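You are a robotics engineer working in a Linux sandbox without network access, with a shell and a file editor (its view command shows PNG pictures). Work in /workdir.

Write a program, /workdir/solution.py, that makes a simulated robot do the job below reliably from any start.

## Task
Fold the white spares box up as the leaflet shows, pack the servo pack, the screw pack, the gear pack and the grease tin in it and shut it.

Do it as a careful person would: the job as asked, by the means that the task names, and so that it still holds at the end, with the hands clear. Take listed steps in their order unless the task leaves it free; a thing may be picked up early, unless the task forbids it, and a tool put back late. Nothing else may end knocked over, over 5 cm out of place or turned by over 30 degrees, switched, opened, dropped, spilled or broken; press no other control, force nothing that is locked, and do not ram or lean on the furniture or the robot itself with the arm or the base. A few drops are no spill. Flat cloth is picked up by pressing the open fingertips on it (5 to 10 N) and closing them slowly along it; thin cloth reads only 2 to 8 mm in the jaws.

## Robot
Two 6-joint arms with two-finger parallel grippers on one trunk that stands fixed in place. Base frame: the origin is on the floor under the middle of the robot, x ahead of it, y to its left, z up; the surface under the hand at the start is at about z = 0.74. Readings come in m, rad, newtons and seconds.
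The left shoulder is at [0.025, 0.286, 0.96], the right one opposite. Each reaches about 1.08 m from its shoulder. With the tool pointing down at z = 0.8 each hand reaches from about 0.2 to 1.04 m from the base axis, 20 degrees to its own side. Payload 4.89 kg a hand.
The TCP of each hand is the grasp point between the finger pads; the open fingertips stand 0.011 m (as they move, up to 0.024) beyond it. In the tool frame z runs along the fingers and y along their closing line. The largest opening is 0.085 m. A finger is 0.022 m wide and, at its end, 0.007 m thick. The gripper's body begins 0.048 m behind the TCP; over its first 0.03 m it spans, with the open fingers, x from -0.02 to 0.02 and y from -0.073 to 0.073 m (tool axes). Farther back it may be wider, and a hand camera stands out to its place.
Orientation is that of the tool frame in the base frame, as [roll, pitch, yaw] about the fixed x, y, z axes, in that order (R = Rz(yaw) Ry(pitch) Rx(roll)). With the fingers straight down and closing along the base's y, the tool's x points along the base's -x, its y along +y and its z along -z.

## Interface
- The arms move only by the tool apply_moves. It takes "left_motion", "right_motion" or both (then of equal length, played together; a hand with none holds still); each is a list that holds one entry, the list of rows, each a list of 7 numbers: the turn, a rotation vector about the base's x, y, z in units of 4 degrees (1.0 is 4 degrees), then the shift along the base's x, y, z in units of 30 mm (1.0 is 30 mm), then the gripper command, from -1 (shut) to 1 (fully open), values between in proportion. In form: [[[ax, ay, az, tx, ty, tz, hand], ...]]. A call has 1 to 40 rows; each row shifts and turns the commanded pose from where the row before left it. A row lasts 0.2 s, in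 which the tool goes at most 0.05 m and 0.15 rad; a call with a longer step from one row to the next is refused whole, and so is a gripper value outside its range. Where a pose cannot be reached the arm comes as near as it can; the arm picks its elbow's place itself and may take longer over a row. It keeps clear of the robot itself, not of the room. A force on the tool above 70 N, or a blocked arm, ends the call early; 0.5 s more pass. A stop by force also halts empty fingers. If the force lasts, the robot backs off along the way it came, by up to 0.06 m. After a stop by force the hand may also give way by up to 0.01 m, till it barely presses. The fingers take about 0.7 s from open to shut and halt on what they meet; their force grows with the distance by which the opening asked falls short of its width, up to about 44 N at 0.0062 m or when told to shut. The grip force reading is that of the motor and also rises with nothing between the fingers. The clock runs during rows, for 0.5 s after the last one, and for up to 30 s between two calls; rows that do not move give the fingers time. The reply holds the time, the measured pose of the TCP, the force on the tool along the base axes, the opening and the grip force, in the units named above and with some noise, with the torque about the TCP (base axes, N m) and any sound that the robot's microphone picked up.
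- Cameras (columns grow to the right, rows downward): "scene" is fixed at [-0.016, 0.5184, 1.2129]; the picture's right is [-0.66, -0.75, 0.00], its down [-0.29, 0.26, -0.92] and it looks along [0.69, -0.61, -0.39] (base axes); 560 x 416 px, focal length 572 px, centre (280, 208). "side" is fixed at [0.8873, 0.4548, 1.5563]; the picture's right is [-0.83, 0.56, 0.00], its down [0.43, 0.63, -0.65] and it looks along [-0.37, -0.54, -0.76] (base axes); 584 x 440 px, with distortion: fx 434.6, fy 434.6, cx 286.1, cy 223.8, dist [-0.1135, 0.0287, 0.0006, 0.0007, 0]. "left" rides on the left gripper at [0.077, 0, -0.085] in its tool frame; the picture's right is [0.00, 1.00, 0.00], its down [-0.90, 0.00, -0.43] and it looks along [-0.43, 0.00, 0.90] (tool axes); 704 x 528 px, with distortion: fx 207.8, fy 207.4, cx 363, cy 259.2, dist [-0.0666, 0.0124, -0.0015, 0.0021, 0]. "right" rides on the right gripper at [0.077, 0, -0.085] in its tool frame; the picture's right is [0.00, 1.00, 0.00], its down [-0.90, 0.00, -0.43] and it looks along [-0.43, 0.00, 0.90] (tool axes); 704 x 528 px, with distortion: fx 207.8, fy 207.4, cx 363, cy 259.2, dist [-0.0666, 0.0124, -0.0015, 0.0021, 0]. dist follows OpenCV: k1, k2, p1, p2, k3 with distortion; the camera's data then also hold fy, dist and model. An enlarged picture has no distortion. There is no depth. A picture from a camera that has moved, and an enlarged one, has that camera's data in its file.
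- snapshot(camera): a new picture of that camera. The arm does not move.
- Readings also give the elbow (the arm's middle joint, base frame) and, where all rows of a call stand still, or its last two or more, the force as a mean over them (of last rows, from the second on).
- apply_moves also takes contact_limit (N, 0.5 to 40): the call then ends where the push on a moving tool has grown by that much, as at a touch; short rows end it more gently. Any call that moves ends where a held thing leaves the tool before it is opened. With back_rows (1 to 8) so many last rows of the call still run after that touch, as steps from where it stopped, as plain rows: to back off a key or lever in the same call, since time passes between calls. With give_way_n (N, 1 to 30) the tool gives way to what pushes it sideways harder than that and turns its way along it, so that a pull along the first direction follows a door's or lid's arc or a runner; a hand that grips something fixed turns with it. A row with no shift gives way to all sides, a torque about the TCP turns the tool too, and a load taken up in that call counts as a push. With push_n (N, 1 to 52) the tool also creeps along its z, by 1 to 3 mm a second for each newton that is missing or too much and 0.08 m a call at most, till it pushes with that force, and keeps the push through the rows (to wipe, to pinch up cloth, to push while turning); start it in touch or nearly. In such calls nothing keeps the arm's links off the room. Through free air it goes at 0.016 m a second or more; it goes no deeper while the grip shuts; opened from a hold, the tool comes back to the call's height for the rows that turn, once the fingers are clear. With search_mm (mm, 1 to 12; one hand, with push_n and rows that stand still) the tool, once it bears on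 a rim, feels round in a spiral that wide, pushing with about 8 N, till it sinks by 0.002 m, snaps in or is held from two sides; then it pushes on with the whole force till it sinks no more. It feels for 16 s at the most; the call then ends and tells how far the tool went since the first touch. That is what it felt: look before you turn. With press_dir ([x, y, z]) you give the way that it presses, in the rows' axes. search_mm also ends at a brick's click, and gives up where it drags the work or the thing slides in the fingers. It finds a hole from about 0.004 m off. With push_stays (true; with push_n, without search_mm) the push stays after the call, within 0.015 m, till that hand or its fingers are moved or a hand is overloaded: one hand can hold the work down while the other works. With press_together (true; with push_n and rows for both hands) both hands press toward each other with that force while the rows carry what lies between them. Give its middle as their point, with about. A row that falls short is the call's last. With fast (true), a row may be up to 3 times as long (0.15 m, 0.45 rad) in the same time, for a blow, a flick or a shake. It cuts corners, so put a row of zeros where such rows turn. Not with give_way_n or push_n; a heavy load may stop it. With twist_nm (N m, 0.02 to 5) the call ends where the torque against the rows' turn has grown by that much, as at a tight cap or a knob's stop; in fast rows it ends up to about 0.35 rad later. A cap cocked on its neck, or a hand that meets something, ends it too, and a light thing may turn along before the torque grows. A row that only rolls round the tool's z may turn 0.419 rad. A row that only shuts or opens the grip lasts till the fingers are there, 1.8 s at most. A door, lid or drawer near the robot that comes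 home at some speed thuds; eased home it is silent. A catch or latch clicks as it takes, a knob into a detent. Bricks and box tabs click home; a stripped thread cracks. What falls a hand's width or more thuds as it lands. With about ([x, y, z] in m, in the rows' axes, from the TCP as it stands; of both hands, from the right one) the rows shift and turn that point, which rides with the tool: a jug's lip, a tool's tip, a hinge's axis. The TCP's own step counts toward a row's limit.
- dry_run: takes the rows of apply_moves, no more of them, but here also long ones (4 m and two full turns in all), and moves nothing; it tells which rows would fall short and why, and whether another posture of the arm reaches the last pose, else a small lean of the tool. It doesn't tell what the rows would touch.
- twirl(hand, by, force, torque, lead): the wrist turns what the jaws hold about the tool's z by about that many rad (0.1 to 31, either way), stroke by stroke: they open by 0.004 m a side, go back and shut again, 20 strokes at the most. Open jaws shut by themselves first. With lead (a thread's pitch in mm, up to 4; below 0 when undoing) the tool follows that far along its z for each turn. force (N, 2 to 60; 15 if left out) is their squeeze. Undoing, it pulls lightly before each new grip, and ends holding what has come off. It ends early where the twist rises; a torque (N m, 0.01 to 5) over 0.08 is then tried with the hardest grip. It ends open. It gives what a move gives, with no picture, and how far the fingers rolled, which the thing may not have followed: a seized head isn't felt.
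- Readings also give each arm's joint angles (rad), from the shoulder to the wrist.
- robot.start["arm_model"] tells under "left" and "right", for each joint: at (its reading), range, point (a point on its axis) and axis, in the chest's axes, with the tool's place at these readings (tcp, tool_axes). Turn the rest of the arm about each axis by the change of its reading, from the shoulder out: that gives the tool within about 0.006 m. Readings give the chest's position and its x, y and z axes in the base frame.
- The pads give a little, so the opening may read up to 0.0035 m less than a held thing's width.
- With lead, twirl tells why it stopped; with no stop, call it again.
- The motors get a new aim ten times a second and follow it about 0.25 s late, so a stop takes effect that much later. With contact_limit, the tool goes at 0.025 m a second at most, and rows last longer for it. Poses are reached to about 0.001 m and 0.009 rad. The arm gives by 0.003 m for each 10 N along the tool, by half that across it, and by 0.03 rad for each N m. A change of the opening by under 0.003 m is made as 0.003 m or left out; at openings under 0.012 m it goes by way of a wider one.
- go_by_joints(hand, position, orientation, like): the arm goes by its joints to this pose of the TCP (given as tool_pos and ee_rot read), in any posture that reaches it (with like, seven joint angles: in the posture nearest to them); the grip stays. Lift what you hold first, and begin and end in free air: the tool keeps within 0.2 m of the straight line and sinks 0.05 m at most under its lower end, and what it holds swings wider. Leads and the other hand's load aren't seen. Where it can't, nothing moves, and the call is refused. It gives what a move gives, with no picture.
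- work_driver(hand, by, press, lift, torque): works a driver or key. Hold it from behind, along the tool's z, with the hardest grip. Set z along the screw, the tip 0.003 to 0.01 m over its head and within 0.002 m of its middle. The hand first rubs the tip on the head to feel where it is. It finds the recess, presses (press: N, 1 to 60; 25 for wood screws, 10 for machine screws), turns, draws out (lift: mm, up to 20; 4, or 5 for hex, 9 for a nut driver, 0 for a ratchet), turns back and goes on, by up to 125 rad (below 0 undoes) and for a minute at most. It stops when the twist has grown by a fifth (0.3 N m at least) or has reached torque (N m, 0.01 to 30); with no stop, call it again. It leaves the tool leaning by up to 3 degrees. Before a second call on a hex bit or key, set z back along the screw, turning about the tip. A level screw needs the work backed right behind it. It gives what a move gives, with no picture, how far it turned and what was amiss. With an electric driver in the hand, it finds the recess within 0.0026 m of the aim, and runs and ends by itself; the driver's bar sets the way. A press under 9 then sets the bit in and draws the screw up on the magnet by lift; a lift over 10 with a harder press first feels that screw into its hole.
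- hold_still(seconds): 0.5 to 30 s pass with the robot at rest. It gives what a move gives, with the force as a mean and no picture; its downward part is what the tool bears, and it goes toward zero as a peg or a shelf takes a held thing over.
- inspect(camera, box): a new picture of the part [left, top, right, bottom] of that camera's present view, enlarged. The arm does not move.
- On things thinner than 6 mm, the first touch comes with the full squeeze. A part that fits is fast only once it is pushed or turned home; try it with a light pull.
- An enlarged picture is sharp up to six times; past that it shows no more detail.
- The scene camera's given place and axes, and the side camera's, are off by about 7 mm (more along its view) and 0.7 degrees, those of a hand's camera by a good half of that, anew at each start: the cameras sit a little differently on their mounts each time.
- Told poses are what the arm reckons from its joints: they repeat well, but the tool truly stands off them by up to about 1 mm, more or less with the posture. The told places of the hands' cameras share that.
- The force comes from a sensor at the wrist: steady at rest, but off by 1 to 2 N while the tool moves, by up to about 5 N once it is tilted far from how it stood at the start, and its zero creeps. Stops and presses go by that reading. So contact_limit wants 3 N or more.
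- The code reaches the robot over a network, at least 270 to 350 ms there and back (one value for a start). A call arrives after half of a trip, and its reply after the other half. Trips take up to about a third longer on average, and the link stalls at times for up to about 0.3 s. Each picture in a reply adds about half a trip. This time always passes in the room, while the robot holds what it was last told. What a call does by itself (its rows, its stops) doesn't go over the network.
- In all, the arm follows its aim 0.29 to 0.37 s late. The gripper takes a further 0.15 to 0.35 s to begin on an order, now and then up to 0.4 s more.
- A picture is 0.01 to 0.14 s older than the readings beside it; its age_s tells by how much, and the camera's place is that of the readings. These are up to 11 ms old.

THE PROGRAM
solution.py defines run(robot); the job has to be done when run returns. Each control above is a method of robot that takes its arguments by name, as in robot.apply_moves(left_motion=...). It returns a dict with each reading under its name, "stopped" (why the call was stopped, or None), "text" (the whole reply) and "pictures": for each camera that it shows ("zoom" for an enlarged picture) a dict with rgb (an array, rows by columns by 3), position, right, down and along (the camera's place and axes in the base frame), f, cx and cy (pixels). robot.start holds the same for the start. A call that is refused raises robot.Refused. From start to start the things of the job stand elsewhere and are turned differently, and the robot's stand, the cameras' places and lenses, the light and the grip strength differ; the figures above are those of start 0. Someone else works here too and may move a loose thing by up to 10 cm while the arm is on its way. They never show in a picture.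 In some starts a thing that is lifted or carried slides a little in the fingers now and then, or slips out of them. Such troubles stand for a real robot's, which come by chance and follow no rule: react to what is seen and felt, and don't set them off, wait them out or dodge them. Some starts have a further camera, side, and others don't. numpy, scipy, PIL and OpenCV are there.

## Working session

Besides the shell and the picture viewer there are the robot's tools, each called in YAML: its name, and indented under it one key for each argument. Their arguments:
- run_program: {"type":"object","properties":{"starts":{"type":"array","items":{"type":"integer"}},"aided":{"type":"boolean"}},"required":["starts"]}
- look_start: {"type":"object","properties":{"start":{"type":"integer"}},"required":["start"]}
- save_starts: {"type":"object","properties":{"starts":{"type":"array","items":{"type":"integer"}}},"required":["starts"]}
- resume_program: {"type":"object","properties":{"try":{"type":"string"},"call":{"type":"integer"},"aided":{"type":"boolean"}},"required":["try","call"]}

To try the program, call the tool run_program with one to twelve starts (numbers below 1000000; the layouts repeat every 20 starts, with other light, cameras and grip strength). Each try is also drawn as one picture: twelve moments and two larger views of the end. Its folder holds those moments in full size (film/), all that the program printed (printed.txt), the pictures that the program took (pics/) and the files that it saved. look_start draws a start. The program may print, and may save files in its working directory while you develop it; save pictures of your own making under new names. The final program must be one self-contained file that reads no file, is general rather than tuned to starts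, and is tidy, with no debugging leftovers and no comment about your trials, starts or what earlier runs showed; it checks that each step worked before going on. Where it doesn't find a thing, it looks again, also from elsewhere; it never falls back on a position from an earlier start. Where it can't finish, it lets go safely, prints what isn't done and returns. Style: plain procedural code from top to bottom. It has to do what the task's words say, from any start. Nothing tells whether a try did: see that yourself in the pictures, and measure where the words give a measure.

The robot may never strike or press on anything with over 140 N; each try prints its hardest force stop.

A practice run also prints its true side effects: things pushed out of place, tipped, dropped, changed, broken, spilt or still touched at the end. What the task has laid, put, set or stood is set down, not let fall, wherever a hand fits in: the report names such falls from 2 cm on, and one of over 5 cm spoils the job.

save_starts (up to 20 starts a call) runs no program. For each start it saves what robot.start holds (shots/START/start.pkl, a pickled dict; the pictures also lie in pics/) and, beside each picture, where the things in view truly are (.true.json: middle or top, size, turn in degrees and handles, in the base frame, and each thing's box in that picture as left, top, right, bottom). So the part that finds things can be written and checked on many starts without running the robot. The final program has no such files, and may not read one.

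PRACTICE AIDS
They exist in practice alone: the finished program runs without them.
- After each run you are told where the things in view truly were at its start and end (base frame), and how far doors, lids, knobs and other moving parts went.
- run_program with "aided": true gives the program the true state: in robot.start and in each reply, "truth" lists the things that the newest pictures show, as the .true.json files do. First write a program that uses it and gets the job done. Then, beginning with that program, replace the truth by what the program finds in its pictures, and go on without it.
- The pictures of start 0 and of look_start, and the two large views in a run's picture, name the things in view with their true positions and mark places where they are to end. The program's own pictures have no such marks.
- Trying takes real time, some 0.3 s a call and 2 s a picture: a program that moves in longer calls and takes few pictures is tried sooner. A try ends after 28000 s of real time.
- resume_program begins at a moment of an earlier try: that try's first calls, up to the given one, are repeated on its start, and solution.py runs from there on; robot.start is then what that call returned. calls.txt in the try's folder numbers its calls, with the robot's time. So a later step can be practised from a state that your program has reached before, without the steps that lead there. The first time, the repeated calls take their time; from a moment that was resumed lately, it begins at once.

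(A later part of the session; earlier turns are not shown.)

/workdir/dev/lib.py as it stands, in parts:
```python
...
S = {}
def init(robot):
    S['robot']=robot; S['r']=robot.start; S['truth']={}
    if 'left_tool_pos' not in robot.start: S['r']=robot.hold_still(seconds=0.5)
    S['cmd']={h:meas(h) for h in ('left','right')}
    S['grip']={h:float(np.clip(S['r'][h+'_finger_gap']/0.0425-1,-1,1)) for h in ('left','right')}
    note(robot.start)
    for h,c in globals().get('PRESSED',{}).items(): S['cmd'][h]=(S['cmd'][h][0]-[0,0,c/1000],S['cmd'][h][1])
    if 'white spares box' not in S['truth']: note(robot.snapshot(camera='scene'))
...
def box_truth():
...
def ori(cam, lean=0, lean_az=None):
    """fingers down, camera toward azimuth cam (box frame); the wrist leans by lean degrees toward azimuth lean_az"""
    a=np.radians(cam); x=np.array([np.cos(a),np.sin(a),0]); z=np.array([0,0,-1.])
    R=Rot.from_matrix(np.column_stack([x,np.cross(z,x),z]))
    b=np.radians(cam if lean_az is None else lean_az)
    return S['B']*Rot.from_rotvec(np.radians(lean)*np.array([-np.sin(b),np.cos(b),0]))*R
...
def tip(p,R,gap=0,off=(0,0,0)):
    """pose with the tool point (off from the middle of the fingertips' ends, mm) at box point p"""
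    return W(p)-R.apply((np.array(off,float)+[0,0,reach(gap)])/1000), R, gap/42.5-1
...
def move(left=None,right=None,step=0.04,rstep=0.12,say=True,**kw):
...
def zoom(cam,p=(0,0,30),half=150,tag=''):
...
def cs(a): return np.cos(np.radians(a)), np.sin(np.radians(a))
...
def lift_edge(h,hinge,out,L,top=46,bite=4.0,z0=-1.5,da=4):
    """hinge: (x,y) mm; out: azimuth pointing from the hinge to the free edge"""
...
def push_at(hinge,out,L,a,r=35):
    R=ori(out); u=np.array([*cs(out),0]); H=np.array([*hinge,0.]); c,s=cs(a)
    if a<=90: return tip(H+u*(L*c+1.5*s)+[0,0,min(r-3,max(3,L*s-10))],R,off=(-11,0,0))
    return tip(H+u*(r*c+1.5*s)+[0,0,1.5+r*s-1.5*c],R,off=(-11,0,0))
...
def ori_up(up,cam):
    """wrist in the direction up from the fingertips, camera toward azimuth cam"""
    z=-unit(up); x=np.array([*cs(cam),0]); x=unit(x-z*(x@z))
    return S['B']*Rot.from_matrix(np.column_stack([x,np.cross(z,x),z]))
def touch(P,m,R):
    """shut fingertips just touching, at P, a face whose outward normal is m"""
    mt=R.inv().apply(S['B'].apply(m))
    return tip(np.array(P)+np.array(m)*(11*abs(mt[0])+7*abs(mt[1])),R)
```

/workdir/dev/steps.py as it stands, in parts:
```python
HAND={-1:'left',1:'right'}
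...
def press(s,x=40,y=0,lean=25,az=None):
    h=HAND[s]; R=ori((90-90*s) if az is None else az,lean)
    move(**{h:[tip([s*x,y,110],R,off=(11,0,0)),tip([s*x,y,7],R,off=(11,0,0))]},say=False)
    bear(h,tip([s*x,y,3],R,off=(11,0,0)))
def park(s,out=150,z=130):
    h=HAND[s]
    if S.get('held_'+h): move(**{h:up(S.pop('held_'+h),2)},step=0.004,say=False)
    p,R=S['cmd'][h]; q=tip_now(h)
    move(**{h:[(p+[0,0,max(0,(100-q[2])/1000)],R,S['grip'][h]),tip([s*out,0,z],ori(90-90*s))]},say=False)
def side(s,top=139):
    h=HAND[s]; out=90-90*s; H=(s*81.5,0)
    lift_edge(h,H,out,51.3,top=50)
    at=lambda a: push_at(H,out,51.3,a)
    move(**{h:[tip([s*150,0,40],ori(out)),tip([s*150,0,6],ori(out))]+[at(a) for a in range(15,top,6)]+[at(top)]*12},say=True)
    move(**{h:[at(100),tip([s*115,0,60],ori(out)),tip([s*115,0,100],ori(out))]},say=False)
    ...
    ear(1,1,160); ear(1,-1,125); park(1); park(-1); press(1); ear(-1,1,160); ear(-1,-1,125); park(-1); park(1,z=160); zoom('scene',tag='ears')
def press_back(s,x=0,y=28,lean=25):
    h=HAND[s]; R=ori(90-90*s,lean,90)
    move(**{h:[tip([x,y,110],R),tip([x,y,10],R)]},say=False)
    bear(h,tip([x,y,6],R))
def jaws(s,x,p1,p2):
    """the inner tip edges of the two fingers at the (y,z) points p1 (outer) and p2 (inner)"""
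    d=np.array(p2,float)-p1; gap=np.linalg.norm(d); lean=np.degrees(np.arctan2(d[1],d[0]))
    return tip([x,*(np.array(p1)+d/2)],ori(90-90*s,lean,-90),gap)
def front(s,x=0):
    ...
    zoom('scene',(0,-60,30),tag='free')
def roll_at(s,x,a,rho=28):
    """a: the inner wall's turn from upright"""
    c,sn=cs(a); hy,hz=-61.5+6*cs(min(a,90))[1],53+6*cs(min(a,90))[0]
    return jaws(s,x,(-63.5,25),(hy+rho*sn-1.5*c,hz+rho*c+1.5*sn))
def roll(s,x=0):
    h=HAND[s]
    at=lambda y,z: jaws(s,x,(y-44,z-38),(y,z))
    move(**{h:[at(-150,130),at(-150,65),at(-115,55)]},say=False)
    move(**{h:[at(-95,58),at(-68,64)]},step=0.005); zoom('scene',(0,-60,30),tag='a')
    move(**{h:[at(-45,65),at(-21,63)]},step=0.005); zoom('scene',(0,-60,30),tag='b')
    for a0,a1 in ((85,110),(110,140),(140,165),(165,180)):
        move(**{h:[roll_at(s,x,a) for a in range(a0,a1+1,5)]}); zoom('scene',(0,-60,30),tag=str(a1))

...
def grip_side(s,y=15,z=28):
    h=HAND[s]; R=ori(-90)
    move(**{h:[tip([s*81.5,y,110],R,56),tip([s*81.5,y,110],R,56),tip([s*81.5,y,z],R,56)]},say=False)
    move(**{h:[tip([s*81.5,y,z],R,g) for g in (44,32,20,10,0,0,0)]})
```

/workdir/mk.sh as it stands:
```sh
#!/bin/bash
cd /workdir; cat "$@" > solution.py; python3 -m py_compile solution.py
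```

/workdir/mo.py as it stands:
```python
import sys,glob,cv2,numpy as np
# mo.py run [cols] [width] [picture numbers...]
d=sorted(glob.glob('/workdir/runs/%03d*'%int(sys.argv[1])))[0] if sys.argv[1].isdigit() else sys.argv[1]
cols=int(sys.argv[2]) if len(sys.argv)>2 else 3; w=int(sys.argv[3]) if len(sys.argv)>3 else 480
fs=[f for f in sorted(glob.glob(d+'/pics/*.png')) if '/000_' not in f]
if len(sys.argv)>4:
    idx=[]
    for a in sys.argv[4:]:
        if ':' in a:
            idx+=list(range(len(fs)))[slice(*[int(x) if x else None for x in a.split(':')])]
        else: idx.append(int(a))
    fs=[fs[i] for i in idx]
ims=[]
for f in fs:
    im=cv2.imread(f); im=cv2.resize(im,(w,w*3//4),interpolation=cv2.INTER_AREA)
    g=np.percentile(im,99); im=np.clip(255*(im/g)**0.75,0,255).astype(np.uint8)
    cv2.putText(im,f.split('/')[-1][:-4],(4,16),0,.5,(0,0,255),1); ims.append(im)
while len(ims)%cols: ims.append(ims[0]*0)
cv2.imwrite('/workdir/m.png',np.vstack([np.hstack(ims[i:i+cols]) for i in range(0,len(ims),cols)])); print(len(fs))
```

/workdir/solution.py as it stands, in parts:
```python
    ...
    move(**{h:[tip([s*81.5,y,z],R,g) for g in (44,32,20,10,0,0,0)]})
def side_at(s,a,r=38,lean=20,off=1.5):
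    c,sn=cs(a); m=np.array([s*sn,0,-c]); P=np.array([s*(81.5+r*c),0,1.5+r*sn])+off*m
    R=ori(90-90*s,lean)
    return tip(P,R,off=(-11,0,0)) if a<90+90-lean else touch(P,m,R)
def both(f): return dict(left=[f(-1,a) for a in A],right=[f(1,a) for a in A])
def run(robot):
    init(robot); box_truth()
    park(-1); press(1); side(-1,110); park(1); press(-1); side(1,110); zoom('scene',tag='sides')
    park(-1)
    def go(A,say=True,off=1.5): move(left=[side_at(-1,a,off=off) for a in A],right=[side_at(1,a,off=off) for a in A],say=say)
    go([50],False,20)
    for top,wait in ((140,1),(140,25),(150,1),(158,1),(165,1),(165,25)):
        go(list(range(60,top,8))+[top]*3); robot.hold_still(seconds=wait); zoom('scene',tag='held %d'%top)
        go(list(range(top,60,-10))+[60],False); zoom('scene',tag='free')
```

run_program:
  starts: [4]
  aided: true

```text
start 4: the program ran to its end; ended at 169 s after 53 calls; force stops 0; side effects: none; picture: runs/019_start4/film.png
truly, at the start (base frame, m): white spares box middle [0.596, 0.05, 0.741], turned -87.0 degrees; servo pack middle [0.601, 0.328, 0.75], turned -13.0 degrees; white spares box inside top [0.598, 0.05, 0.743], turned -87.0 degrees; screw pack middle [0.611, -0.168, 0.748], turned -135.0 degrees; gear pack middle [0.594, 0.233, 0.748], turned -25.0 degrees; grease tin middle [0.792, -0.189, 0.748], turned -159.0 degrees; white spares box left front ear middle [0.504, 0.153, 0.741], turned to -0.0 degrees (shut 90.0, open 0.0); white spares box right front ear middle [0.514, -0.06, 0.741], turned to -0.0 degrees (shut 90.0, open 0.0); white spares box left side middle [0.592, 0.157, 0.741], turned to -0.0 degrees (shut 90.0, open 0.0); white spares box right side middle [0.601, -0.057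, 0.741], turned to -0.0 degrees (shut 90.0, open 0.0); white spares box left back ear middle [0.678, 0.161, 0.741], turned to 0.0 degrees (shut 90.0, open 0.0); white spares box right back ear middle [0.688, -0.053, 0.741], turned to 0.0 degrees (shut 90.0, open 0.0); white spares box front wall middle [0.509, 0.046, 0.741], turned to -0.0 degrees (shut 90.0, open 0.0); white spares box wall top middle [0.48, 0.045, 0.741], turned to -0.0 degrees (shut 90.0, open 0.0); white spares box inner wall middle [0.452, 0.044, 0.741], turned to -0.0 degrees (shut 90.0, open 0.0); white spares box back wall middle [0.684, 0.054, 0.741], turned to -0.0 degrees (shut 90.0, open 0.0)
truly, at the end (base frame, m): white spares box middle [0.599, 0.046, 0.741], turned -86.0 degrees; servo pack middle [0.601, 0.328, 0.75], turned -13.0 degrees; white spares box inside top [0.6, 0.046, 0.743], turned -86.0 degrees; screw pack middle [0.611, -0.168, 0.748], turned -135.0 degrees; gear pack middle [0.594, 0.233, 0.748], turned -25.0 degrees; grease tin middle [0.792, -0.189, 0.748], turned -159.0 degrees; white spares box left side middle [0.593, 0.125, 0.767], turned to 95.8 degrees (shut 90.0, open 0.0); white spares box right side middle [0.604, -0.033, 0.767], turned to 95.7 degrees (shut 90.0, open 0.0); white spares box right back ear middle [0.686, -0.045, 0.769], turned to -39.4 degrees (shut 90.0, open 0.0); white spares box left front ear middle [0.511, 0.137, 0.769], turned to -39.6 degrees (shut 90.0, open 0.0); white spares box left back ear middle [0.672, 0.148, 0.769], turned to -39.8 degrees (shut 90.0, open 0.0); white spares box right front ear middle [0.525, -0.057, 0.769], turned to -39.2 degrees (shut 90.0, open 0.0); white spares box front wall middle [0.512, 0.04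, 0.742], turned to 0.1 degrees (shut 90.0, open 0.0); white spares box back wall middle [0.686, 0.052, 0.742], turned to 0.0 degrees (shut 90.0, open 0.0); white spares box wall top middle [0.483, 0.038, 0.742], turned to -0.0 degrees (shut 90.0, open 0.0); white spares box right lid wing middle [0.777, -0.037, 0.742], turned to -0.0 degrees (shut 90.0, open 0.0)
truly, parts that move: white spares box left front ear turns from 90 (shut) to 0 (open) degrees: -0 at the start, -69.9 to -0 on the way, -39.6 at the end; white spares box right front ear turns from 90 (shut) to 0 (open) degrees: -0 at the start, -69.3 to -0 on the way, -39.2 at the end; white spares box left side turns from 90 (shut) to 0 (open) degrees: -0 at the start, -0 to 160 on the way, 95.8 at the end; white spares box right side turns from 90 (shut) to 0 (open) degrees: -0 at the start, -0 to 159.8 on the way, 95.7 at the end; white spares box left back ear turns from 90 (shut) to 0 (open) degrees: 0 at the start, -70.3 to 0 on the way, -39.8 at the end; white spares box right back ear turns from 90 (shut) to 0 (open) degrees: 0 at the start, -69.6 to 0.1 on the way, -39.4 at the end; white spares box front wall turns from 90 (shut) to 0 (open) degrees: -0 at the start, -0 to 0.2 on the way, 0.1 at the end; white spares box wall top turns from 90 (shut) to 0 (open) degrees: -0 at the start, -0 to -0 on the way, -0 at the end
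83.3  0.1 34.4] err [ 1.3  0.2 -0.5] rot 0.2 F [ 3.   0.3 -1. ] gap 0.0 
#20 sides box [0.596, 0.05] -87.0 0 bw=0 fw=0 iw=-0 lbe=0 lfe=-0 ls=58 rbe=0 rfe=0 rs=59 wt=-0
  t=64.9 l tip [-65.3  -0.1  23.7] err [-1.6 -0.2  0.4] rot 0.2 F [-4.8 -1.2  3.4] gap 0.0 
  t=64.9 r tip [65.9  1.1 23.9] err [2.1 1.  0.6] rot 0.5 F [ 4.5 -0.9  1.4] gap 0.0 
#25 held 140 box [0.597, 0.05] -87.0 0 bw=0 fw=0 iw=-0 lbe=-4 lfe=-4 ls=138 rbe=-3 rfe=-3 rs=137 wt=-0
#27 free box [0.597, 0.05] -87.0 0 bw=-0 fw=0 lbe=-1 lfe=-1 ls=78 rbe=-1 rfe=-1 rlw=0 rs=77 wt=-0
  t=74.1 l tip [-65.4   0.2  23.5] err [-1.7  0.1  0.2] rot 0.2 F [-4.1 -1.5  2.6] gap 0.0 
  t=74.1 r tip [65.5  1.  23.8] err [1.8 1.  0.5] rot 0.3 F [ 4.  -0.8  2.4] gap 0.0 
#29 held 140 box [0.597, 0.049] -86.0 0 bw=0 fw=0 iw=-0 lbe=-4 lfe=-4 ls=138 rbe=-4 rfe=-4 rs=138 wt=-0
#31 free box [0.597, 0.049] -86.0 0 bw=-0 fw=0 lbe=-1 lfe=-1 ls=82 rbe=-1 rfe=-1 rlw=0 rs=82 wt=-0
  t=107.8 l tip [-63.4  -0.   20.6] err [-3.7 -0.   2.6] rot 0.1 F [-12.1  -2.8   8.3] gap 0.0 
  t=107.8 r tip [63.4  1.4 21.3] err [3.7 1.5 3.3] rot 0.1 F [ 9.6 -3.1  9.6] gap 0.0 
#33 held 150 box [0.598, 0.048] -86.0 0 bw=0 fw=-0 iw=-0 lbe=-17 lfe=-17 ls=144 rbe=-18 rfe=-17 rs=145 wt=-0
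#35 free box [0.598, 0.048] -86.0 0 bw=-0 fw=0 lbe=-4 lfe=-4 ls=85 rbe=-5 rfe=-4 rlw=0 rs=85 wt=-0
  t=117.9 l tip [-61.8  -0.2  19.3] err [-4.7 -0.1  5.9] rot 0.3 F [-15.6  -5.   16.1] gap 0.0 
  t=117.9 r tip [61.6  1.3 19.5] err [4.5 1.3 6.2] rot 0.2 F [13.1 -5.  14.3] gap 0.0 
#37 held 158 box [0.598, 0.047] -86.0 0 bw=0 fw=0 iw=-0 lbe=-28 lfe=-28 ls=149 rbe=-28 rfe=-27 rs=148 wt=-0
#39 free box [0.598, 0.047] -86.0 0 bw=0 fw=0 lbe=-11 lfe=-11 ls=88 rbe=-11 rfe=-10 rlw=0 rs=88 wt=-0
  t=128.4 l tip [-54.7   1.   19.7] err [-9.1  0.9  6. ] rot 0.6 F [-28.9  -1.9  17.3] gap 0.0 
  t=128.4 r tip [55.4  2.7 20.4] err [9.7 2.6 6.8] rot 0.7 F [27.8 -2.8 16.8] gap 0.0 
#41 held 165 box [0.599, 0.046] -86.0 0 bw=0 fw=0 iw=-0 lbe=-51 lfe=-51 ls=156 rbe=-48 rfe=-48 rs=155 wt=-0
#43 free box [0.599, 0.046] -86.0 0 bw=-0 fw=0 lbe=-28 lfe=-28 ls=91 rbe=-26 rfe=-26 rlw=0 rs=91 wt=-0
  t=139.1 l tip [-51.7   1.2  18.1] err [-6.2  1.1  4.4] rot 0.5 F [-20.2  -0.2  12.9] gap 0.0 
  t=139.1 r tip [52.6  2.7 18.9] err [6.9 2.6 5.2] rot 0.6 F [19.5 -2.4 12.2] gap 0.0 
#45 held 165 box [0.599, 0.046] -86.0 0 bw=0 fw=0 iw=-0 lbe=-70 lfe=-70 ls=160 rbe=-70 rfe=-69 rs=160 wt=-0
#47 free box [0.599, 0.046] -86.0 0 bw=0 fw=0 lbe=-40 lfe=-40 ls=96 rbe=-39 rfe=-39 rlw=-0 rs=96 wt=-0
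```

```bash
cd /workdir; python3 - <<'EOF'
s=open('/workdir/dev/steps.py').read()
a=s.index('def side(s'); b=s.index('def press_back')
s=s[:a]+'''def side_at(s,a,r=38,lean=20,off=1.5):
    c,sn=cs(a); P=np.array([s*(81.5+r*c),0,1.5+r*sn])+off*np.array([s*sn,0,-c])
    return tip(P,ori(90-90*s,lean),off=(-11,0,0))
def side(s,top=110):
    h=HAND[s]; out=90-90*s; H=(s*81.5,0)
    lift_edge(h,H,out,51.3,top=52)
    at=lambda a: push_at(H,out,51.3,a)
    move(**{h:[tip([s*150,0,40],ori(out)),tip([s*150,0,6],ori(out))]+[at(a) for a in range(15,top,6)]+[at(top)]*2},say=False)
    move(**{h:[at(90),tip([s*135,0,60],ori(out)),tip([s*135,0,100],ori(out))]},say=False)
def set_sides():
    def go(A,say=True,off=1.5): move(left=[side_at(-1,a,off=off) for a in A],right=[side_at(1,a,off=off) for a in A],say=say)
    go([50],False,20); go(list(range(60,140,8))+[140]*2,False); S['robot'].hold_still(seconds=25); S['n']+=1
    go([145,150,154,158,158,158]); zoom('scene',tag='held')
    go(list(range(150,60,-10))+[60],False)
    move(left=up(side_at(-1,60),80),right=up(side_at(1,60),80),say=False); zoom('scene',tag='free')
def ear_at(s,e,a,off=1.5,sa=88,hs=12,r=40,lean=16):
    up=np.array([s*cs(sa)[0],0,cs(sa)[1]]); n=np.array([-s*cs(sa)[1],0,cs(sa)[0]]); y=np.array([0,e,0.])
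    c,sn=cs(a); m=sn*y-c*n
    P=np.array([s*81.5,e*58.8,1.5])+hs*up+r*(c*y+sn*n)+off*m
    return touch(P,m,ori_up(up*cs(lean)[0]+m*cs(lean)[1],90-90*s))
def up(pose,dz): return (pose[0]+[0,0,dz/1000],)+tuple(pose[1:])
def ear(s,e,top=135,look=False):
    h=HAND[s]
    move(**{h:[up(ear_at(s,e,-20,14),70),ear_at(s,e,-20,12)]},say=False)
    if look:
        for a0,a1 in ((-20,20),(20,50),(50,90),(90,top)):
            move(**{h:[ear_at(s,e,a) for a in range(a0,a1+1,5)]}); zoom('scene',tag=str(a1))
    else:
        move(**{h:[ear_at(s,e,a) for a in range(-20,top+1,5)]+[ear_at(s,e,top)]*5},say=False)
    move(**{h:[ear_at(s,e,a) for a in range(top,top//2,-15)]+[ear_at(s,e,top/2,6),up(ear_at(s,e,top/2,6),70)]},say=False)
def walls():
    park(-1); press(1); side(-1); park(1); press(-1); side(1); park(-1); set_sides()
def ears():
    press(-1); ear(1,1,155,True); zoom('scene',tag='ear'); ear(1,-1,155); park(1); park(-1); press(1); ear(-1,1,155); ear(-1,-1,155); park(-1); park(1,z=160); zoom('scene',tag='ears')
'''+s[b:]
a=s.index('def roll_at'); b=s.index('def roll(')
s=s[:a]+'''def roll_at(s,x,a,rho=30):
    """a: the inner wall's turn from upright"""
    c,sn=cs(a); y=-61.5+6*cs(min(a,90))[1]+rho*sn-1.5*c; z=53+6*cs(min(a,90))[0]+rho*c+1.5*sn
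    lean=min(40,0.75*(180-a))
    return jaws(s,x,(-63.5,z-(y+63.5)*np.tan(np.radians(lean))),(y,z))
'''+s[b:]
open('/workdir/dev/steps.py','w').write(s)
EOF
cat > dev/e1.py <<'EOF'
def run(robot):
    init(robot); box_truth(); walls(); ears()
    press_back(-1); front(1); park(-1); grip_side(-1); zoom('scene',(0,-60,30),tag='gripped')
    roll(1,25)
EOF
./mk.sh dev/lib.py dev/steps.py dev/e1.py
```

```text
(no output)
```

run_program:
  starts: [4]
  aided: true

```text
start 4: the program ran to its end; ended at 259 s after 97 calls; force stops 0; side effects: wb box left side is still touched; wb box inner is still touched; picture: runs/020_start4/film.png
truly, at the start (base frame, m): white spares box middle [0.596, 0.05, 0.741], turned -87.0 degrees; servo pack middle [0.601, 0.328, 0.75], turned -13.0 degrees; white spares box inside top [0.598, 0.05, 0.743], turned -87.0 degrees; screw pack middle [0.611, -0.168, 0.748], turned -135.0 degrees; gear pack middle [0.594, 0.233, 0.748], turned -25.0 degrees; grease tin middle [0.792, -0.189, 0.748], turned -159.0 degrees; white spares box left front ear middle [0.504, 0.153, 0.741], turned to -0.0 degrees (shut 90.0, open 0.0); white spares box right front ear middle [0.514, -0.06, 0.741], turned to -0.0 degrees (shut 90.0, open 0.0); white spares box left side middle [0.592, 0.157, 0.741], turned to -0.0 degrees (shut 90.0, open 0.0); white spares box right side middle [0.601, -0.057, 0.741], turned to -0.0 degrees (shut 90.0, open 0.0); white spares box left back ear middle [0.678, 0.161, 0.741], turned to 0.0 degrees (shut 90.0, open 0.0); white spares box right back ear middle [0.688, -0.053, 0.741], turned to 0.0 degrees (shut 90.0, open 0.0); white spares box front wall middle [0.509, 0.046, 0.741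], turned to -0.0 degrees (shut 90.0, open 0.0); white spares box wall top middle [0.48, 0.045, 0.741], turned to -0.0 degrees (shut 90.0, open 0.0); white spares box inner wall middle [0.452, 0.044, 0.741], turned to -0.0 degrees (shut 90.0, open 0.0); white spares box back wall middle [0.684, 0.054, 0.741], turned to -0.0 degrees (shut 90.0, open 0.0)
truly, at the end (base frame, m): white spares box middle [0.599, 0.05, 0.742], turned -86.0 degrees; servo pack middle [0.601, 0.328, 0.75], turned -13.0 degrees; white spares box inside top [0.6, 0.05, 0.743], turned -86.0 degrees; screw pack middle [0.611, -0.168, 0.748], turned -135.0 degrees; gear pack middle [0.594, 0.233, 0.748], turned -25.0 degrees; grease tin middle [0.792, -0.189, 0.748], turned -159.0 degrees; white spares box left side middle [0.593, 0.131, 0.767], turned to 89.7 degrees (shut 90.0, open 0.0); white spares box wall top middle [0.538, 0.045, 0.796], turned to 17.4 degrees (shut 90.0, open 0.0); white spares box front wall middle [0.537, 0.045, 0.767], turned to 89.7 degrees (shut 90.0, open 0.0); white spares box right front ear middle [0.545, -0.011, 0.772], turned to 91.0 degrees (shut 90.0, open 0.0); white spares box inner wall middle [0.564, 0.047, 0.798], turned to 74.8 degrees (shut 90.0, open 0.0); white spares box left back ear middle [0.656, 0.107, 0.767], turned to 84.5 degrees (shut 90.0, open 0.0); white spares box left front ear middle [0.537, 0.098, 0.767], turned to 89.6 degrees (shut 90.0, open 0.0); white spares box right side middle [0.605, -0.036, 0.767], turned to 80.3 degrees (shut 90.0, open 0.0); white spares box back wall middle [0.686, 0.056, 0.742], turned to -0.0 degrees (shut 90.0, open 0.0); white spares box right back ear middle [0.665, -0.004, 0.771], turned to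 80.7 degrees (shut 90.0, open 0.0)
truly, parts that move: white spares box left front ear turns from 90 (shut) to 0 (open) degrees: -0 at the start, -19.4 to 150 on the way, 89.6 at the end; white spares box right front ear turns from 90 (shut) to 0 (open) degrees: -0 at the start, -18.5 to 152.2 on the way, 91 at the end; white spares box left side turns from 90 (shut) to 0 (open) degrees: -0 at the start, -0 to 146.3 on the way, 89.7 at the end; white spares box right side turns from 90 (shut) to 0 (open) degrees: -0 at the start, -0 to 145.9 on the way, 80.3 at the end; white spares box left back ear turns from 90 (shut) to 0 (open) degrees: 0 at the start, -19.6 to 151.5 on the way, 84.5 at the end; white spares box right back ear turns from 90 (shut) to 0 (open) degrees: 0 at the start, -18.6 to 151.2 on the way, 80.7 at the end; white spares box front wall turns from 90 (shut) to 0 (open) degrees: -0 at the start, -0.1 to 90.6 on the way, 89.7 at the end; white spares box wall top turns from 90 (shut) to 0 (open) degrees: -0 at the start, -0 to 17.6 on the way, 17.4 at the end
52.7 28.6 13.6] err [ 0.4  0.2 -0.9] rot 0.2 F [-0.4  1.2  0.8] gap 0.0 
#41 155 box [0.596, 0.05] -87.0 0 bw=0 fw=0 lbe=-8 lfe=-8 ls=85 lid=-0 rbe=151 rfe=-7 rs=81 wt=-0
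#43 ear box [0.596, 0.05] -87.0 0 bw=0 fw=0 lbe=-8 lfe=-8 ls=85 lid=-0 rbe=81 rlw=-0 rs=80 wt=-0
   bear [-3.3  3.1 26.1] radial -0.6 slid [-0.1 -0.9 -1. ]
   then [-1.7  1.8 28.3]
#65 ears box [0.596, 0.05] -87.0 0 bw=0 fw=0 lbe=85 lfe=84 llw=0 ls=81 rbe=81 rfe=85 rs=80 wt=-0
   bear [-2.4 -1.7 22.5] radial -1.1 slid [-0.1 -0.2 -2.8]
   then [ 0.9 -1.6 22.8]
   edge off 0.3 felt [  2.  -10.6   8.6] end [-0.4 -5.8  4.1]
  t=210.1 r tip [  0.9 -99.1  30.4] err [ 1.  -1.6 -2.7] rot 0.2 F [-1.4 -3.5  0. ] gap 40.4 
  t=213.5 r tip [   1.5 -117.5   30.7] err [ 1.4 -1.5 -2.2] rot 0.2 F [-0.5 -2.3  0.1] gap 2.7 
#75 pinched box [0.598, 0.05] -87.0 0 bw=0 fw=7 iw=69 lbe=84 lfe=84 ls=81 rbe=81 rfe=85 rs=80 wt=14
  t=219.8 r tip [  1.7 -63.4  79.7] err [ 1.6 -1.9 -1.5] rot 0.3 F [ 0.8 -3.3  2.9] gap 2.7 
#77 90 box [0.598, 0.05] -87.0 0 bw=0 fw=88 iw=1 lbe=84 lfe=89 ls=80 rbe=81 rfe=89 rs=80 wt=2
#79 free box [0.598, 0.05] -87.0 0 bw=0 fw=45 iw=25 lbe=84 lfe=84 ls=80 rbe=81 rfe=85 rs=80 wt=6
  t=236.7 l tip [-82.4  14.8  26. ] err [-0.9 -0.3 -1.9] rot 0.2 F [-0.1  0.7  0.4] gap 2.7 
#84 gripped box [0.597, 0.05] -87.0 0 bw=0 fw=44 iw=25 lbe=84 lfe=86 llw=0 ls=90 rbe=81 rfe=85 wt=6
  t=243.2 r tip [ 26.  -90.6  41.2] err [ 1.  -0.6 -3.8] rot 0.1 F [-0.6 -3.1 -3.8] gap 58.0 
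#87 a box [0.598, 0.05] -87.0 0 bw=-0 fw=84 iw=25 lbe=84 lfe=89 ls=90 rbe=81 rfe=88 rs=80 wt=6
  t=246.7 r tip [ 26.1 -45.   42.2] err [ 1. -1. -3.] rot 0.1 F [-0.6 -4.7 -1.4] gap 64.8 
#89 b box [0.6, 0.05] -85.0 0 bw=-0 fw=91 iw=41 lbe=84 lfe=90 ls=90 rbe=81 rfe=92 rs=80 wt=12
  t=249.4 r tip [ 25.6 -48.1  32.1] err [ 0.7 -0.1 -0.1] rot 0.3 F [ 0.  -2.2  3.2] gap 68.0 
#91 110 box [0.6, 0.05] -85.0 0 bw=-0 fw=80 iw=52 lbe=84 lfe=89 ls=90 rbe=81 rfe=88 rs=80 wt=13
  t=252.3 r tip [ 25.6 -53.1  28.3] err [ 0.6 -0.  -1.1] rot 0.5 F [-2.8 -1.4  2.6] gap 72.1 
#93 140 box [0.6, 0.05] -85.0 0 bw=-0 fw=84 iw=55 lbe=84 lfe=89 ls=90 rbe=81 rfe=88 rs=80 wt=14
  t=255.1 r tip [ 25.4 -55.5  28.9] err [ 0.5  0.6 -0.2] rot 0.4 F [-1.9  0.8  4.5] gap 65.2 
#95 165 box [0.599, 0.05] -86.0 0 bw=-0 fw=90 iw=65 lbe=84 lfe=90 ls=90 rbe=81 rfe=90 rs=80 wt=15
  t=258.1 r tip [ 25.6 -58.   27.8] err [ 0.7  0.6 -0.3] rot 0.6 F [-2.   0.9  5.2] gap 58.8 
#97 180 box [0.599, 0.05] -86.0 0 bw=-0 fw=90 iw=75 lbe=84 lfe=90 ls=90 rbe=81 rfe=91 rs=80 wt=17
```

```bash
cd /workdir; head -32 runs/020_start4/printed.txt; python3 mo.py 20 3 560 -9:
```

```text
   bear [-0.7  2.4 20.7] radial 1.0 slid [ 0.3 -0.5 -1.1]
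   then [ 0.9  1.3 20.8]
   edge off -0.3 felt [-11.   -0.9   5.5] end [-8.7 -1.6  4.5]
   bear [-0.7 -0.9 24.6] radial -0.1 slid [ 0.   1.  -0.8]
   then [-0.5 -1.  24.3]
   edge off 0.8 felt [10.1 -0.6  5.6] end [ 7.8 -2.6  4.8]
  t=88.9 l tip [-61.2  -0.   19.4] err [-4.  -0.1  6.1] rot 0.2 F [-14.2  -2.4  15.6] gap 0.0 
  t=88.9 r tip [61.9  1.4 19.7] err [4.8 1.3 6.3] rot 0.2 F [13.7 -3.8 14.7] gap 0.0 
#26 held box [0.596, 0.05] -87.0 0 bw=0 fw=-0 iw=-0 lbe=-20 lfe=-19 ls=146 rbe=-19 rfe=-18 rs=146 wt=0
#29 free box [0.596, 0.05] -87.0 0 bw=-0 fw=0 lbe=-8 lfe=-8 llw=0 ls=85 rbe=-7 rfe=-7 rs=85 wt=-0
   bear [-2.1 -2.9 24.9] radial -0.3 slid [-0.5  0.6 -1. ]
   then [-0.9 -1.1 24.9]
  t=104.6 r tip [ 81.8 101.1  13.1] err [ 0.7 -0.1 -0.5] rot 0.3 F [ 1.  -0.9 -0.6] gap 0.0 
#35 20 box [0.596, 0.05] -87.0 0 bw=0 fw=0 lbe=-8 lfe=-8 ls=85 lid=-0 rbe=17 rlw=-0 rs=86 wt=-0
  t=107.5 r tip [60.6 95.1 13.6] err [ 0.8  0.4 -0.7] rot 0.1 F [ 1.9  0.4 -0.2] gap 0.0 
#37 50 box [0.596, 0.05] -87.0 0 bw=0 fw=0 lbe=-8 lfe=-8 ls=85 lid=-0 rbe=46 rlw=-0 rs=90 wt=-0
  t=110.8 r tip [42.4 67.6 14.3] err [ 0.5  0.4 -0.6] rot 0.3 F [1.4 2.4 0.1] gap 0.0 
#39 90 box [0.596, 0.05] -87.0 0 bw=0 fw=0 lbe=-8 lfe=-8 ls=85 lid=-0 rbe=91 rlw=-0 rs=91 wt=-0
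  t=115.1 r tip [52.7 28.6 13.6] err [ 0.4  0.2 -0.9] rot 0.2 F [-0.4  1.2  0.8] gap 0.0 
#41 155 box [0.596, 0.05] -87.0 0 bw=0 fw=0 lbe=-8 lfe=-8 ls=85 lid=-0 rbe=151 rfe=-7 rs=81 wt=-0
#43 ear box [0.596, 0.05] -87.0 0 bw=0 fw=0 lbe=-8 lfe=-8 ls=85 lid=-0 rbe=81 rlw=-0 rs=80 wt=-0
   bear [-3.3  3.1 26.1] radial -0.6 slid [-0.1 -0.9 -1. ]
   then [-1.7  1.8 28.3]
#65 ears box [0.596, 0.05] -87.0 0 bw=0 fw=0 lbe=85 lfe=84 llw=0 ls=81 rbe=81 rfe=85 rs=80 wt=-0
   bear [-2.4 -1.7 22.5] radial -1.1 slid [-0.1 -0.2 -2.8]
   then [ 0.9 -1.6 22.8]
   edge off 0.3 felt [  2.  -10.6   8.6] end [-0.4 -5.8  4.1]
  t=210.1 r tip [  0.9 -99.1  30.4] err [ 1.  -1.6 -2.7] rot 0.2 F [-1.4 -3.5  0. ] gap 40.4 
  t=213.5 r tip [   1.5 -117.5   30.7] err [ 1.4 -1.5 -2.2] rot 0.2 F [-0.5 -2.3  0.1] gap 2.7 
#75 pinched box [0.598, 0.05] -87.0 0 bw=0 fw=7 iw=69 lbe=84 lfe=84 ls=81 rbe=81 rfe=85 rs=80 wt=14
  t=219.8 r tip [  1.7 -63.4  79.7] err [ 1.6 -1.9 -1.5] rot 0.3 F [ 0.8 -3.3  2.9] gap 2.7 
#77 90 box [0.598, 0.05] -87.0 0 bw=0 fw=88 iw=1 lbe=84 lfe=89 ls=80 rbe=81 rfe=89 rs=80 wt=2
9
```

View /workdir/m.png

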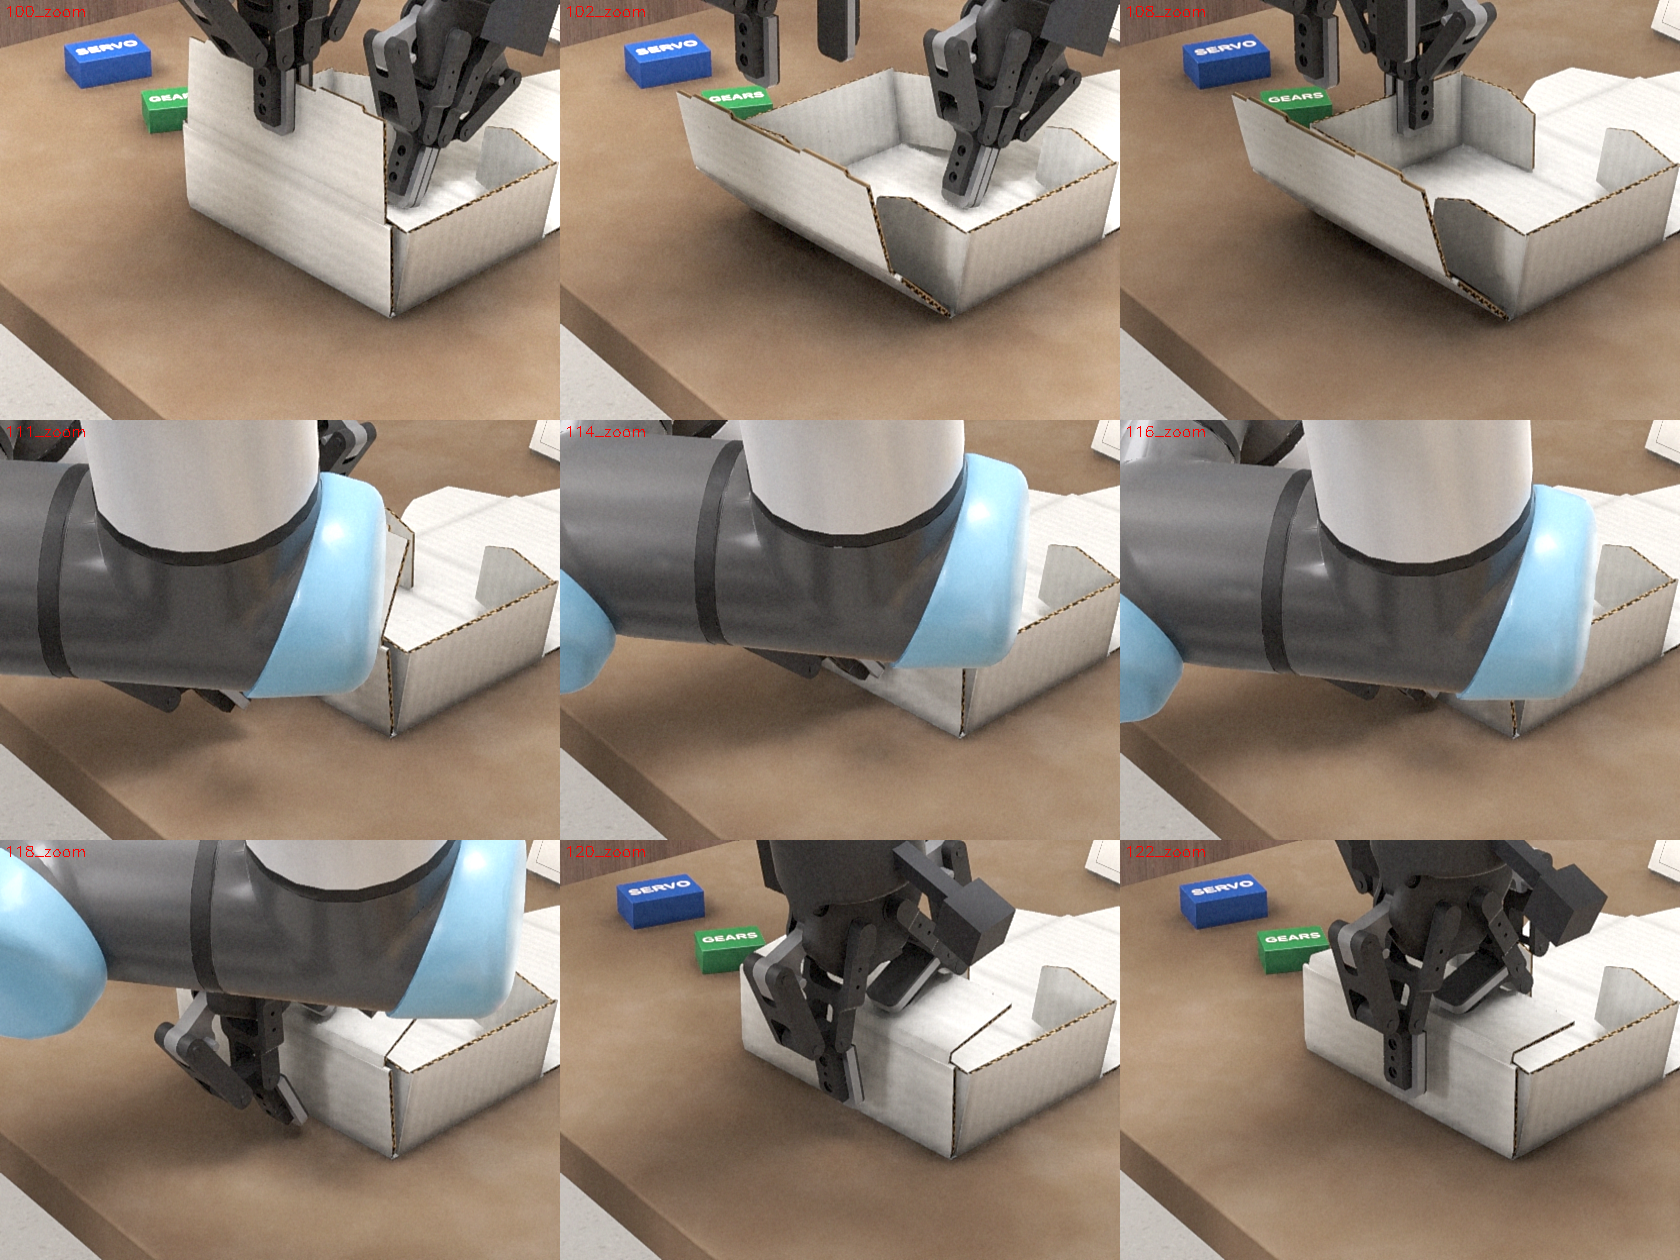

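```bash
cd /workdir; cat >> dev/steps.py <<'EOF'

def square_sides(top=93):
    def go(A,say=False,off=1.5): move(left=[side_at(-1,a,off=off,lean=10) for a in A],right=[side_at(1,a,off=off,lean=10) for a in A],say=say)
    move(left=up(side_at(-1,70,off=10,lean=10),70),right=up(side_at(1,70,off=10,lean=10),70),say=False)
    go([70],off=10); go(list(range(74,top,3))+[top]*5,True); zoom('scene',tag='squared')
    go([80,70]); move(left=up(side_at(-1,70,lean=10),80),right=up(side_at(1,70,lean=10),80),say=False); zoom('scene',tag='free')
def over_at(s,a,x=48,rho=40):
    c,sn=cs(a); m=np.array([0,-c,sn]); R=ori(90-90*s,12)
    return touch(np.array([s*x,-58.5+rho*sn,54+rho*c])+1.5*m,m,R)
def fold_over(s,top=140):
    h=HAND[s]; R=ori(90-90*s,12); x=48*s
    move(**{h:[tip([x,-150,120],R),tip([x,-150,75],R)]},say=False)
    move(**{h:[tip([x,-90,78],R),over_at(s,30)]},step=0.006); zoom('scene',(0,-60,30),tag='30')
    for a0,a1 in ((30,70),(70,100),(100,120),(120,top)):
        move(**{h:[over_at(s,a) for a in range(a0,a1+1,5)]}); zoom('scene',(0,-60,30),tag=str(a1))
def click(s,x=35,z=22):
    h=HAND[s]; R=ori(90-90*s)
    at=lambda y,g,z=z: tip([s*x,y+g/2,z],R,g)
    move(**{h:[at(-85,72,110),at(-85,72,110),at(-85,72)]},say=False); zoom('scene',(0,-60,30),tag='astride')
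    move(**{h:[at(-63.5,48)]},step=0.002); zoom('scene',(0,-60,30),tag='stop')
    for G in (range(45,25,-3),range(24,14,-3),(12,9,6,3,0,0)):
        move(**{h:[tip([s*x,-63.3+max(g,9)/2,z],R,g) for g in G for _ in (0,1)]}); zoom('scene',(0,-60,30),tag='gap %d'%G[-1])
    move(**{h:[tip([s*x,-58.5,z],R,g) for g in (10,20,30,30)]}); zoom('scene',(0,-60,30),tag='open')
EOF
cat > dev/e1.py <<'EOF'
def run(robot):
    init(robot); box_truth(); square_sides(); park(1,z=160)
    press_back(-1,x=-20); front(1); fold_over(1); park(-1); click(-1); park(1); park(-1); zoom('scene',(0,-60,30),tag='end')
EOF
./mk.sh dev/lib.py dev/steps.py dev/e1.py; sed -n 60,75p runs/020_start4/calls.txt | cut -c1-150
```

```text
60 176.0 s apply_moves
61 178.8 s apply_moves
62 180.8 s apply_moves
63 182.6 s apply_moves
64 185.0 s apply_moves
65 185.3 s inspect
66 187.9 s apply_moves
67 189.9 s apply_moves
68 191.1 s apply_moves
69 195.3 s apply_moves
70 198.1 s apply_moves
71 202.5 s apply_moves
72 206.9 s apply_moves
73 210.1 s apply_moves
74 213.5 s apply_moves
75 213.8 s inspect
```

resume_program:
  try: "runs/020_start4"
  call: 65
  aided: true

```text
start 4: the program ran to its end; ended at 290 s after 52 calls; force stops 0; side effects: wb box front is still touched; wb box inner is still touched; picture: runs/021_start4/film.png
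truly, at the start (base frame, m): white spares box middle [0.596, 0.05, 0.741], turned -87.0 degrees; servo pack middle [0.601, 0.328, 0.75], turned -13.0 degrees; white spares box inside top [0.598, 0.05, 0.743], turned -87.0 degrees; screw pack middle [0.611, -0.168, 0.748], turned -135.0 degrees; gear pack middle [0.594, 0.233, 0.748], turned -25.0 degrees; grease tin middle [0.792, -0.189, 0.748], turned -159.0 degrees; white spares box left front ear middle [0.504, 0.153, 0.741], turned to -0.0 degrees (shut 90.0, open 0.0); white spares box right front ear middle [0.514, -0.06, 0.741], turned to -0.0 degrees (shut 90.0, open 0.0); white spares box left side middle [0.592, 0.157, 0.741], turned to -0.0 degrees (shut 90.0, open 0.0); white spares box right side middle [0.601, -0.057, 0.741], turned to -0.0 degrees (shut 90.0, open 0.0); white spares box left back ear middle [0.678, 0.161, 0.741], turned to 0.0 degrees (shut 90.0, open 0.0); white spares box right back ear middle [0.688, -0.053, 0.741], turned to 0.0 degrees (shut 90.0, open 0.0); white spares box front wall middle [0.509, 0.046, 0.741], turned to -0.0 degrees (shut 90.0, open 0.0); white spares box wall top middle [0.48, 0.045, 0.741], turned to -0.0 degrees (shut 90.0, open 0.0); white spares box inner wall middle [0.452, 0.044, 0.741], turned to -0.0 degrees (shut 90.0, open 0.0); white spares box back wall middle [0.684, 0.054, 0.741], turned to -0.0 degrees (shut 90.0, open 0.0)
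truly, at the end (base frame, m): white spares box middle [0.618, 0.177, 0.832], turned -86.0 degrees; servo pack middle [0.601, 0.328, 0.75], turned -13.0 degrees; white spares box inside top [0.62, 0.177, 0.833], turned -86.0 degrees; screw pack middle [0.611, -0.168, 0.748], turned -135.0 degrees; gear pack middle [0.594, 0.233, 0.748], turned -25.0 degrees; grease tin middle [0.792, -0.189, 0.748], turned -159.0 degrees; white spares box left front ear middle [0.565, 0.226, 0.872], turned to 89.5 degrees (shut 90.0, open 0.0); white spares box wall top middle [0.574, 0.174, 0.897], turned to 88.8 degrees (shut 90.0, open 0.0); white spares box front wall middle [0.564, 0.173, 0.873], turned to 88.8 degrees (shut 90.0, open 0.0); white spares box inner wall middle [0.578, 0.174, 0.871], turned to 74.5 degrees (shut 90.0, open 0.0); white spares box left side middle [0.619, 0.259, 0.857], turned to 89.5 degrees (shut 90.0, open 0.0); white spares box right front ear middle [0.572, 0.121, 0.872], turned to 89.5 degrees (shut 90.0, open 0.0); white spares box left back ear middle [0.68, 0.235, 0.841], turned to 84.0 degrees (shut 90.0, open 0.0); white spares box right side middle [0.63, 0.096, 0.857], turned to 89.4 degrees (shut 90.0, open 0.0); white spares box right back ear middle [0.689, 0.128, 0.84], turned to 80.2 degrees (shut 90.0, open 0.0); white spares box back wall middle [0.701, 0.183, 0.809], turned to -1.2 degrees (shut 90.0, open 0.0)
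truly, parts that move: white spares box left front ear turns from 90 (shut) to 0 (open) degrees: -0 at the start, -19.4 to 150 on the way, 89.5 at the end; white spares box right front ear turns from 90 (shut) to 0 (open) degrees: -0 at the start, -18.5 to 152.2 on the way, 89.5 at the end; white spares box left side turns from 90 (shut) to 0 (open) degrees: -0 at the start, -0 to 146.3 on the way, 89.5 at the end; white spares box right side turns from 90 (shut) to 0 (open) degrees: -0 at the start, -0 to 145.9 on the way, 89.4 at the end; white spares box left back ear turns from 90 (shut) to 0 (open) degrees: 0 at the start, -19.6 to 151.5 on the way, 84 at the end; white spares box right back ear turns from 90 (shut) to 0 (open) degrees: 0 at the start, -18.6 to 151.2 on the way, 80.2 at the end; white spares box front wall turns from 90 (shut) to 0 (open) degrees: -0 at the start, -0.1 to 90.4 on the way, 88.8 at the end; white spares box wall top turns from 90 (shut) to 0 (open) degrees: -0 at the start, -0 to 96.4 on the way, 88.8 at the end
 -86.0 0 bw=0 fw=7 iw=14 lbe=85 lfe=84 ls=87 rbe=81 rfe=85 rs=86 wt=64
  t=236.2 r tip [  1.4 -63.1  81. ] err [ 1.3 -1.4 -0.1] rot 0.6 F [ 0.4 -4.1 -1.8] gap 3.2 
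#20 90 box [0.597, 0.051] -86.0 0 bw=0 fw=87 iw=-7 lbe=85 lfe=89 ls=87 rbe=81 rfe=89 rs=85 wt=11
#22 free box [0.597, 0.051] -86.0 0 bw=0 fw=45 iw=1 lbe=85 lfe=84 ls=87 rbe=81 rfe=85 rs=85 wt=32
  t=247.9 r tip [ 48.9 -46.8  93.8] err [ 0.9 -0.7  0.8] rot 0.3 F [-0.7 -1.1 -0.8] gap 0.0 
#25 30 box [0.597, 0.051] -86.0 0 bw=0 fw=82 iw=3 lbe=85 lfe=89 ls=87 rbe=81 rfe=88 rs=84 wt=42
  t=251.2 r tip [ 48.6 -23.8  74.9] err [ 0.6 -0.8  1.6] rot 0.3 F [ 0.1 -0.9  2.1] gap 0.0 
#27 70 box [0.597, 0.051] -86.0 0 bw=0 fw=89 iw=8 lbe=84 lfe=90 ls=87 rbe=81 rfe=94 rs=85 wt=60
  t=254.1 r tip [ 48.6 -18.7  54.3] err [ 0.6 -0.5  2.4] rot 0.3 F [-0.5  0.2  4.4] gap 0.0 
#29 100 box [0.597, 0.051] -86.0 0 bw=0 fw=90 iw=19 lbe=84 lfe=92 ls=88 rbe=81 rfe=96 rs=87 wt=76
  t=256.6 r tip [ 48.7 -20.5  43.2] err [ 0.7 -0.1  3.2] rot 0.3 F [-0.7 -0.6  4.8] gap 0.0 
#31 120 box [0.597, 0.051] -86.0 0 bw=0 fw=90 iw=32 lbe=84 lfe=94 ls=88 rbe=81 rfe=94 rs=88 wt=80
  t=259.1 r tip [ 49.  -26.4  31.9] err [ 1.  -0.   3.2] rot 0.3 F [-0.1  1.6  5.2] gap 0.0 
#33 140 box [0.597, 0.051] -86.0 0 bw=0 fw=89 iw=55 lbe=84 lfe=91 ls=88 rbe=81 rfe=91 rs=88 wt=82
#37 astride box [0.594, 0.05] -86.0 0 bw=-0 fw=88 iw=49 lbe=84 lfe=89 ls=89 rbe=81 rfe=89 rs=89 wt=86
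  t=269.0 l tip [-35.  -39.8  21.8] err [-0.1 -0.4 -0.2] rot 0.6 F [-0.3 -0.6 -0.6] gap 48.0 
#39 stop box [0.594, 0.049] -88.0 0 bw=-0 fw=87 iw=47 lbe=84 lfe=89 ls=89 rbe=81 rfe=89 rs=89 wt=86
  (held thing left, row 10)
  t=274.1 l tip [-35.3 -49.9  22.1] err [-0.2 -0.1  0.1] rot 0.4 F [0.4 1.3 0.4] gap 26.8 
#42 gap 27 box [0.595, 0.053] -87.0 0 bw=0 fw=89 iw=54 lbe=84 lfe=90 ls=90 rbe=80 rfe=90 rs=90 wt=96
  t=277.9 l tip [-35.  -56.1  22.5] err [-0.1 -0.5  0.3] rot 0.4 F [0.4 1.  0.4] gap 20.0 
#44 gap 15 box [0.593, 0.055] -86.0 0 bw=0 fw=89 iw=64 lbe=84 lfe=90 ls=90 rbe=80 rfe=90 rs=90 wt=96
  t=281.9 l tip [-35.3 -58.3  22.6] err [-0.3  0.3  0.8] rot 0.4 F [0.1 0.2 1.9] gap 19.6 
#46 gap 0 box [0.587, 0.056] -86.0 1 bw=1 fw=89 iw=67 lbe=84 lfe=90 ls=90 rbe=80 rfe=90 rs=90 wt=94
  t=284.4 l tip [-35.1 -58.3  22.9] err [-0.1  0.3  0.9] rot 0.3 F [1.  1.4 2.5] gap 30.0 
#48 open box [0.579, 0.057] -86.0 0 bw=-0 fw=88 iw=56 lbe=84 lfe=90 ls=90 rbe=80 rfe=90 rs=90 wt=92
#51 end box [0.618, 0.177] -86.0 15 bw=-1 fw=89 iw=74 lbe=84 lfe=90 ls=90 rbe=80 rfe=90 rs=89 wt=89
```

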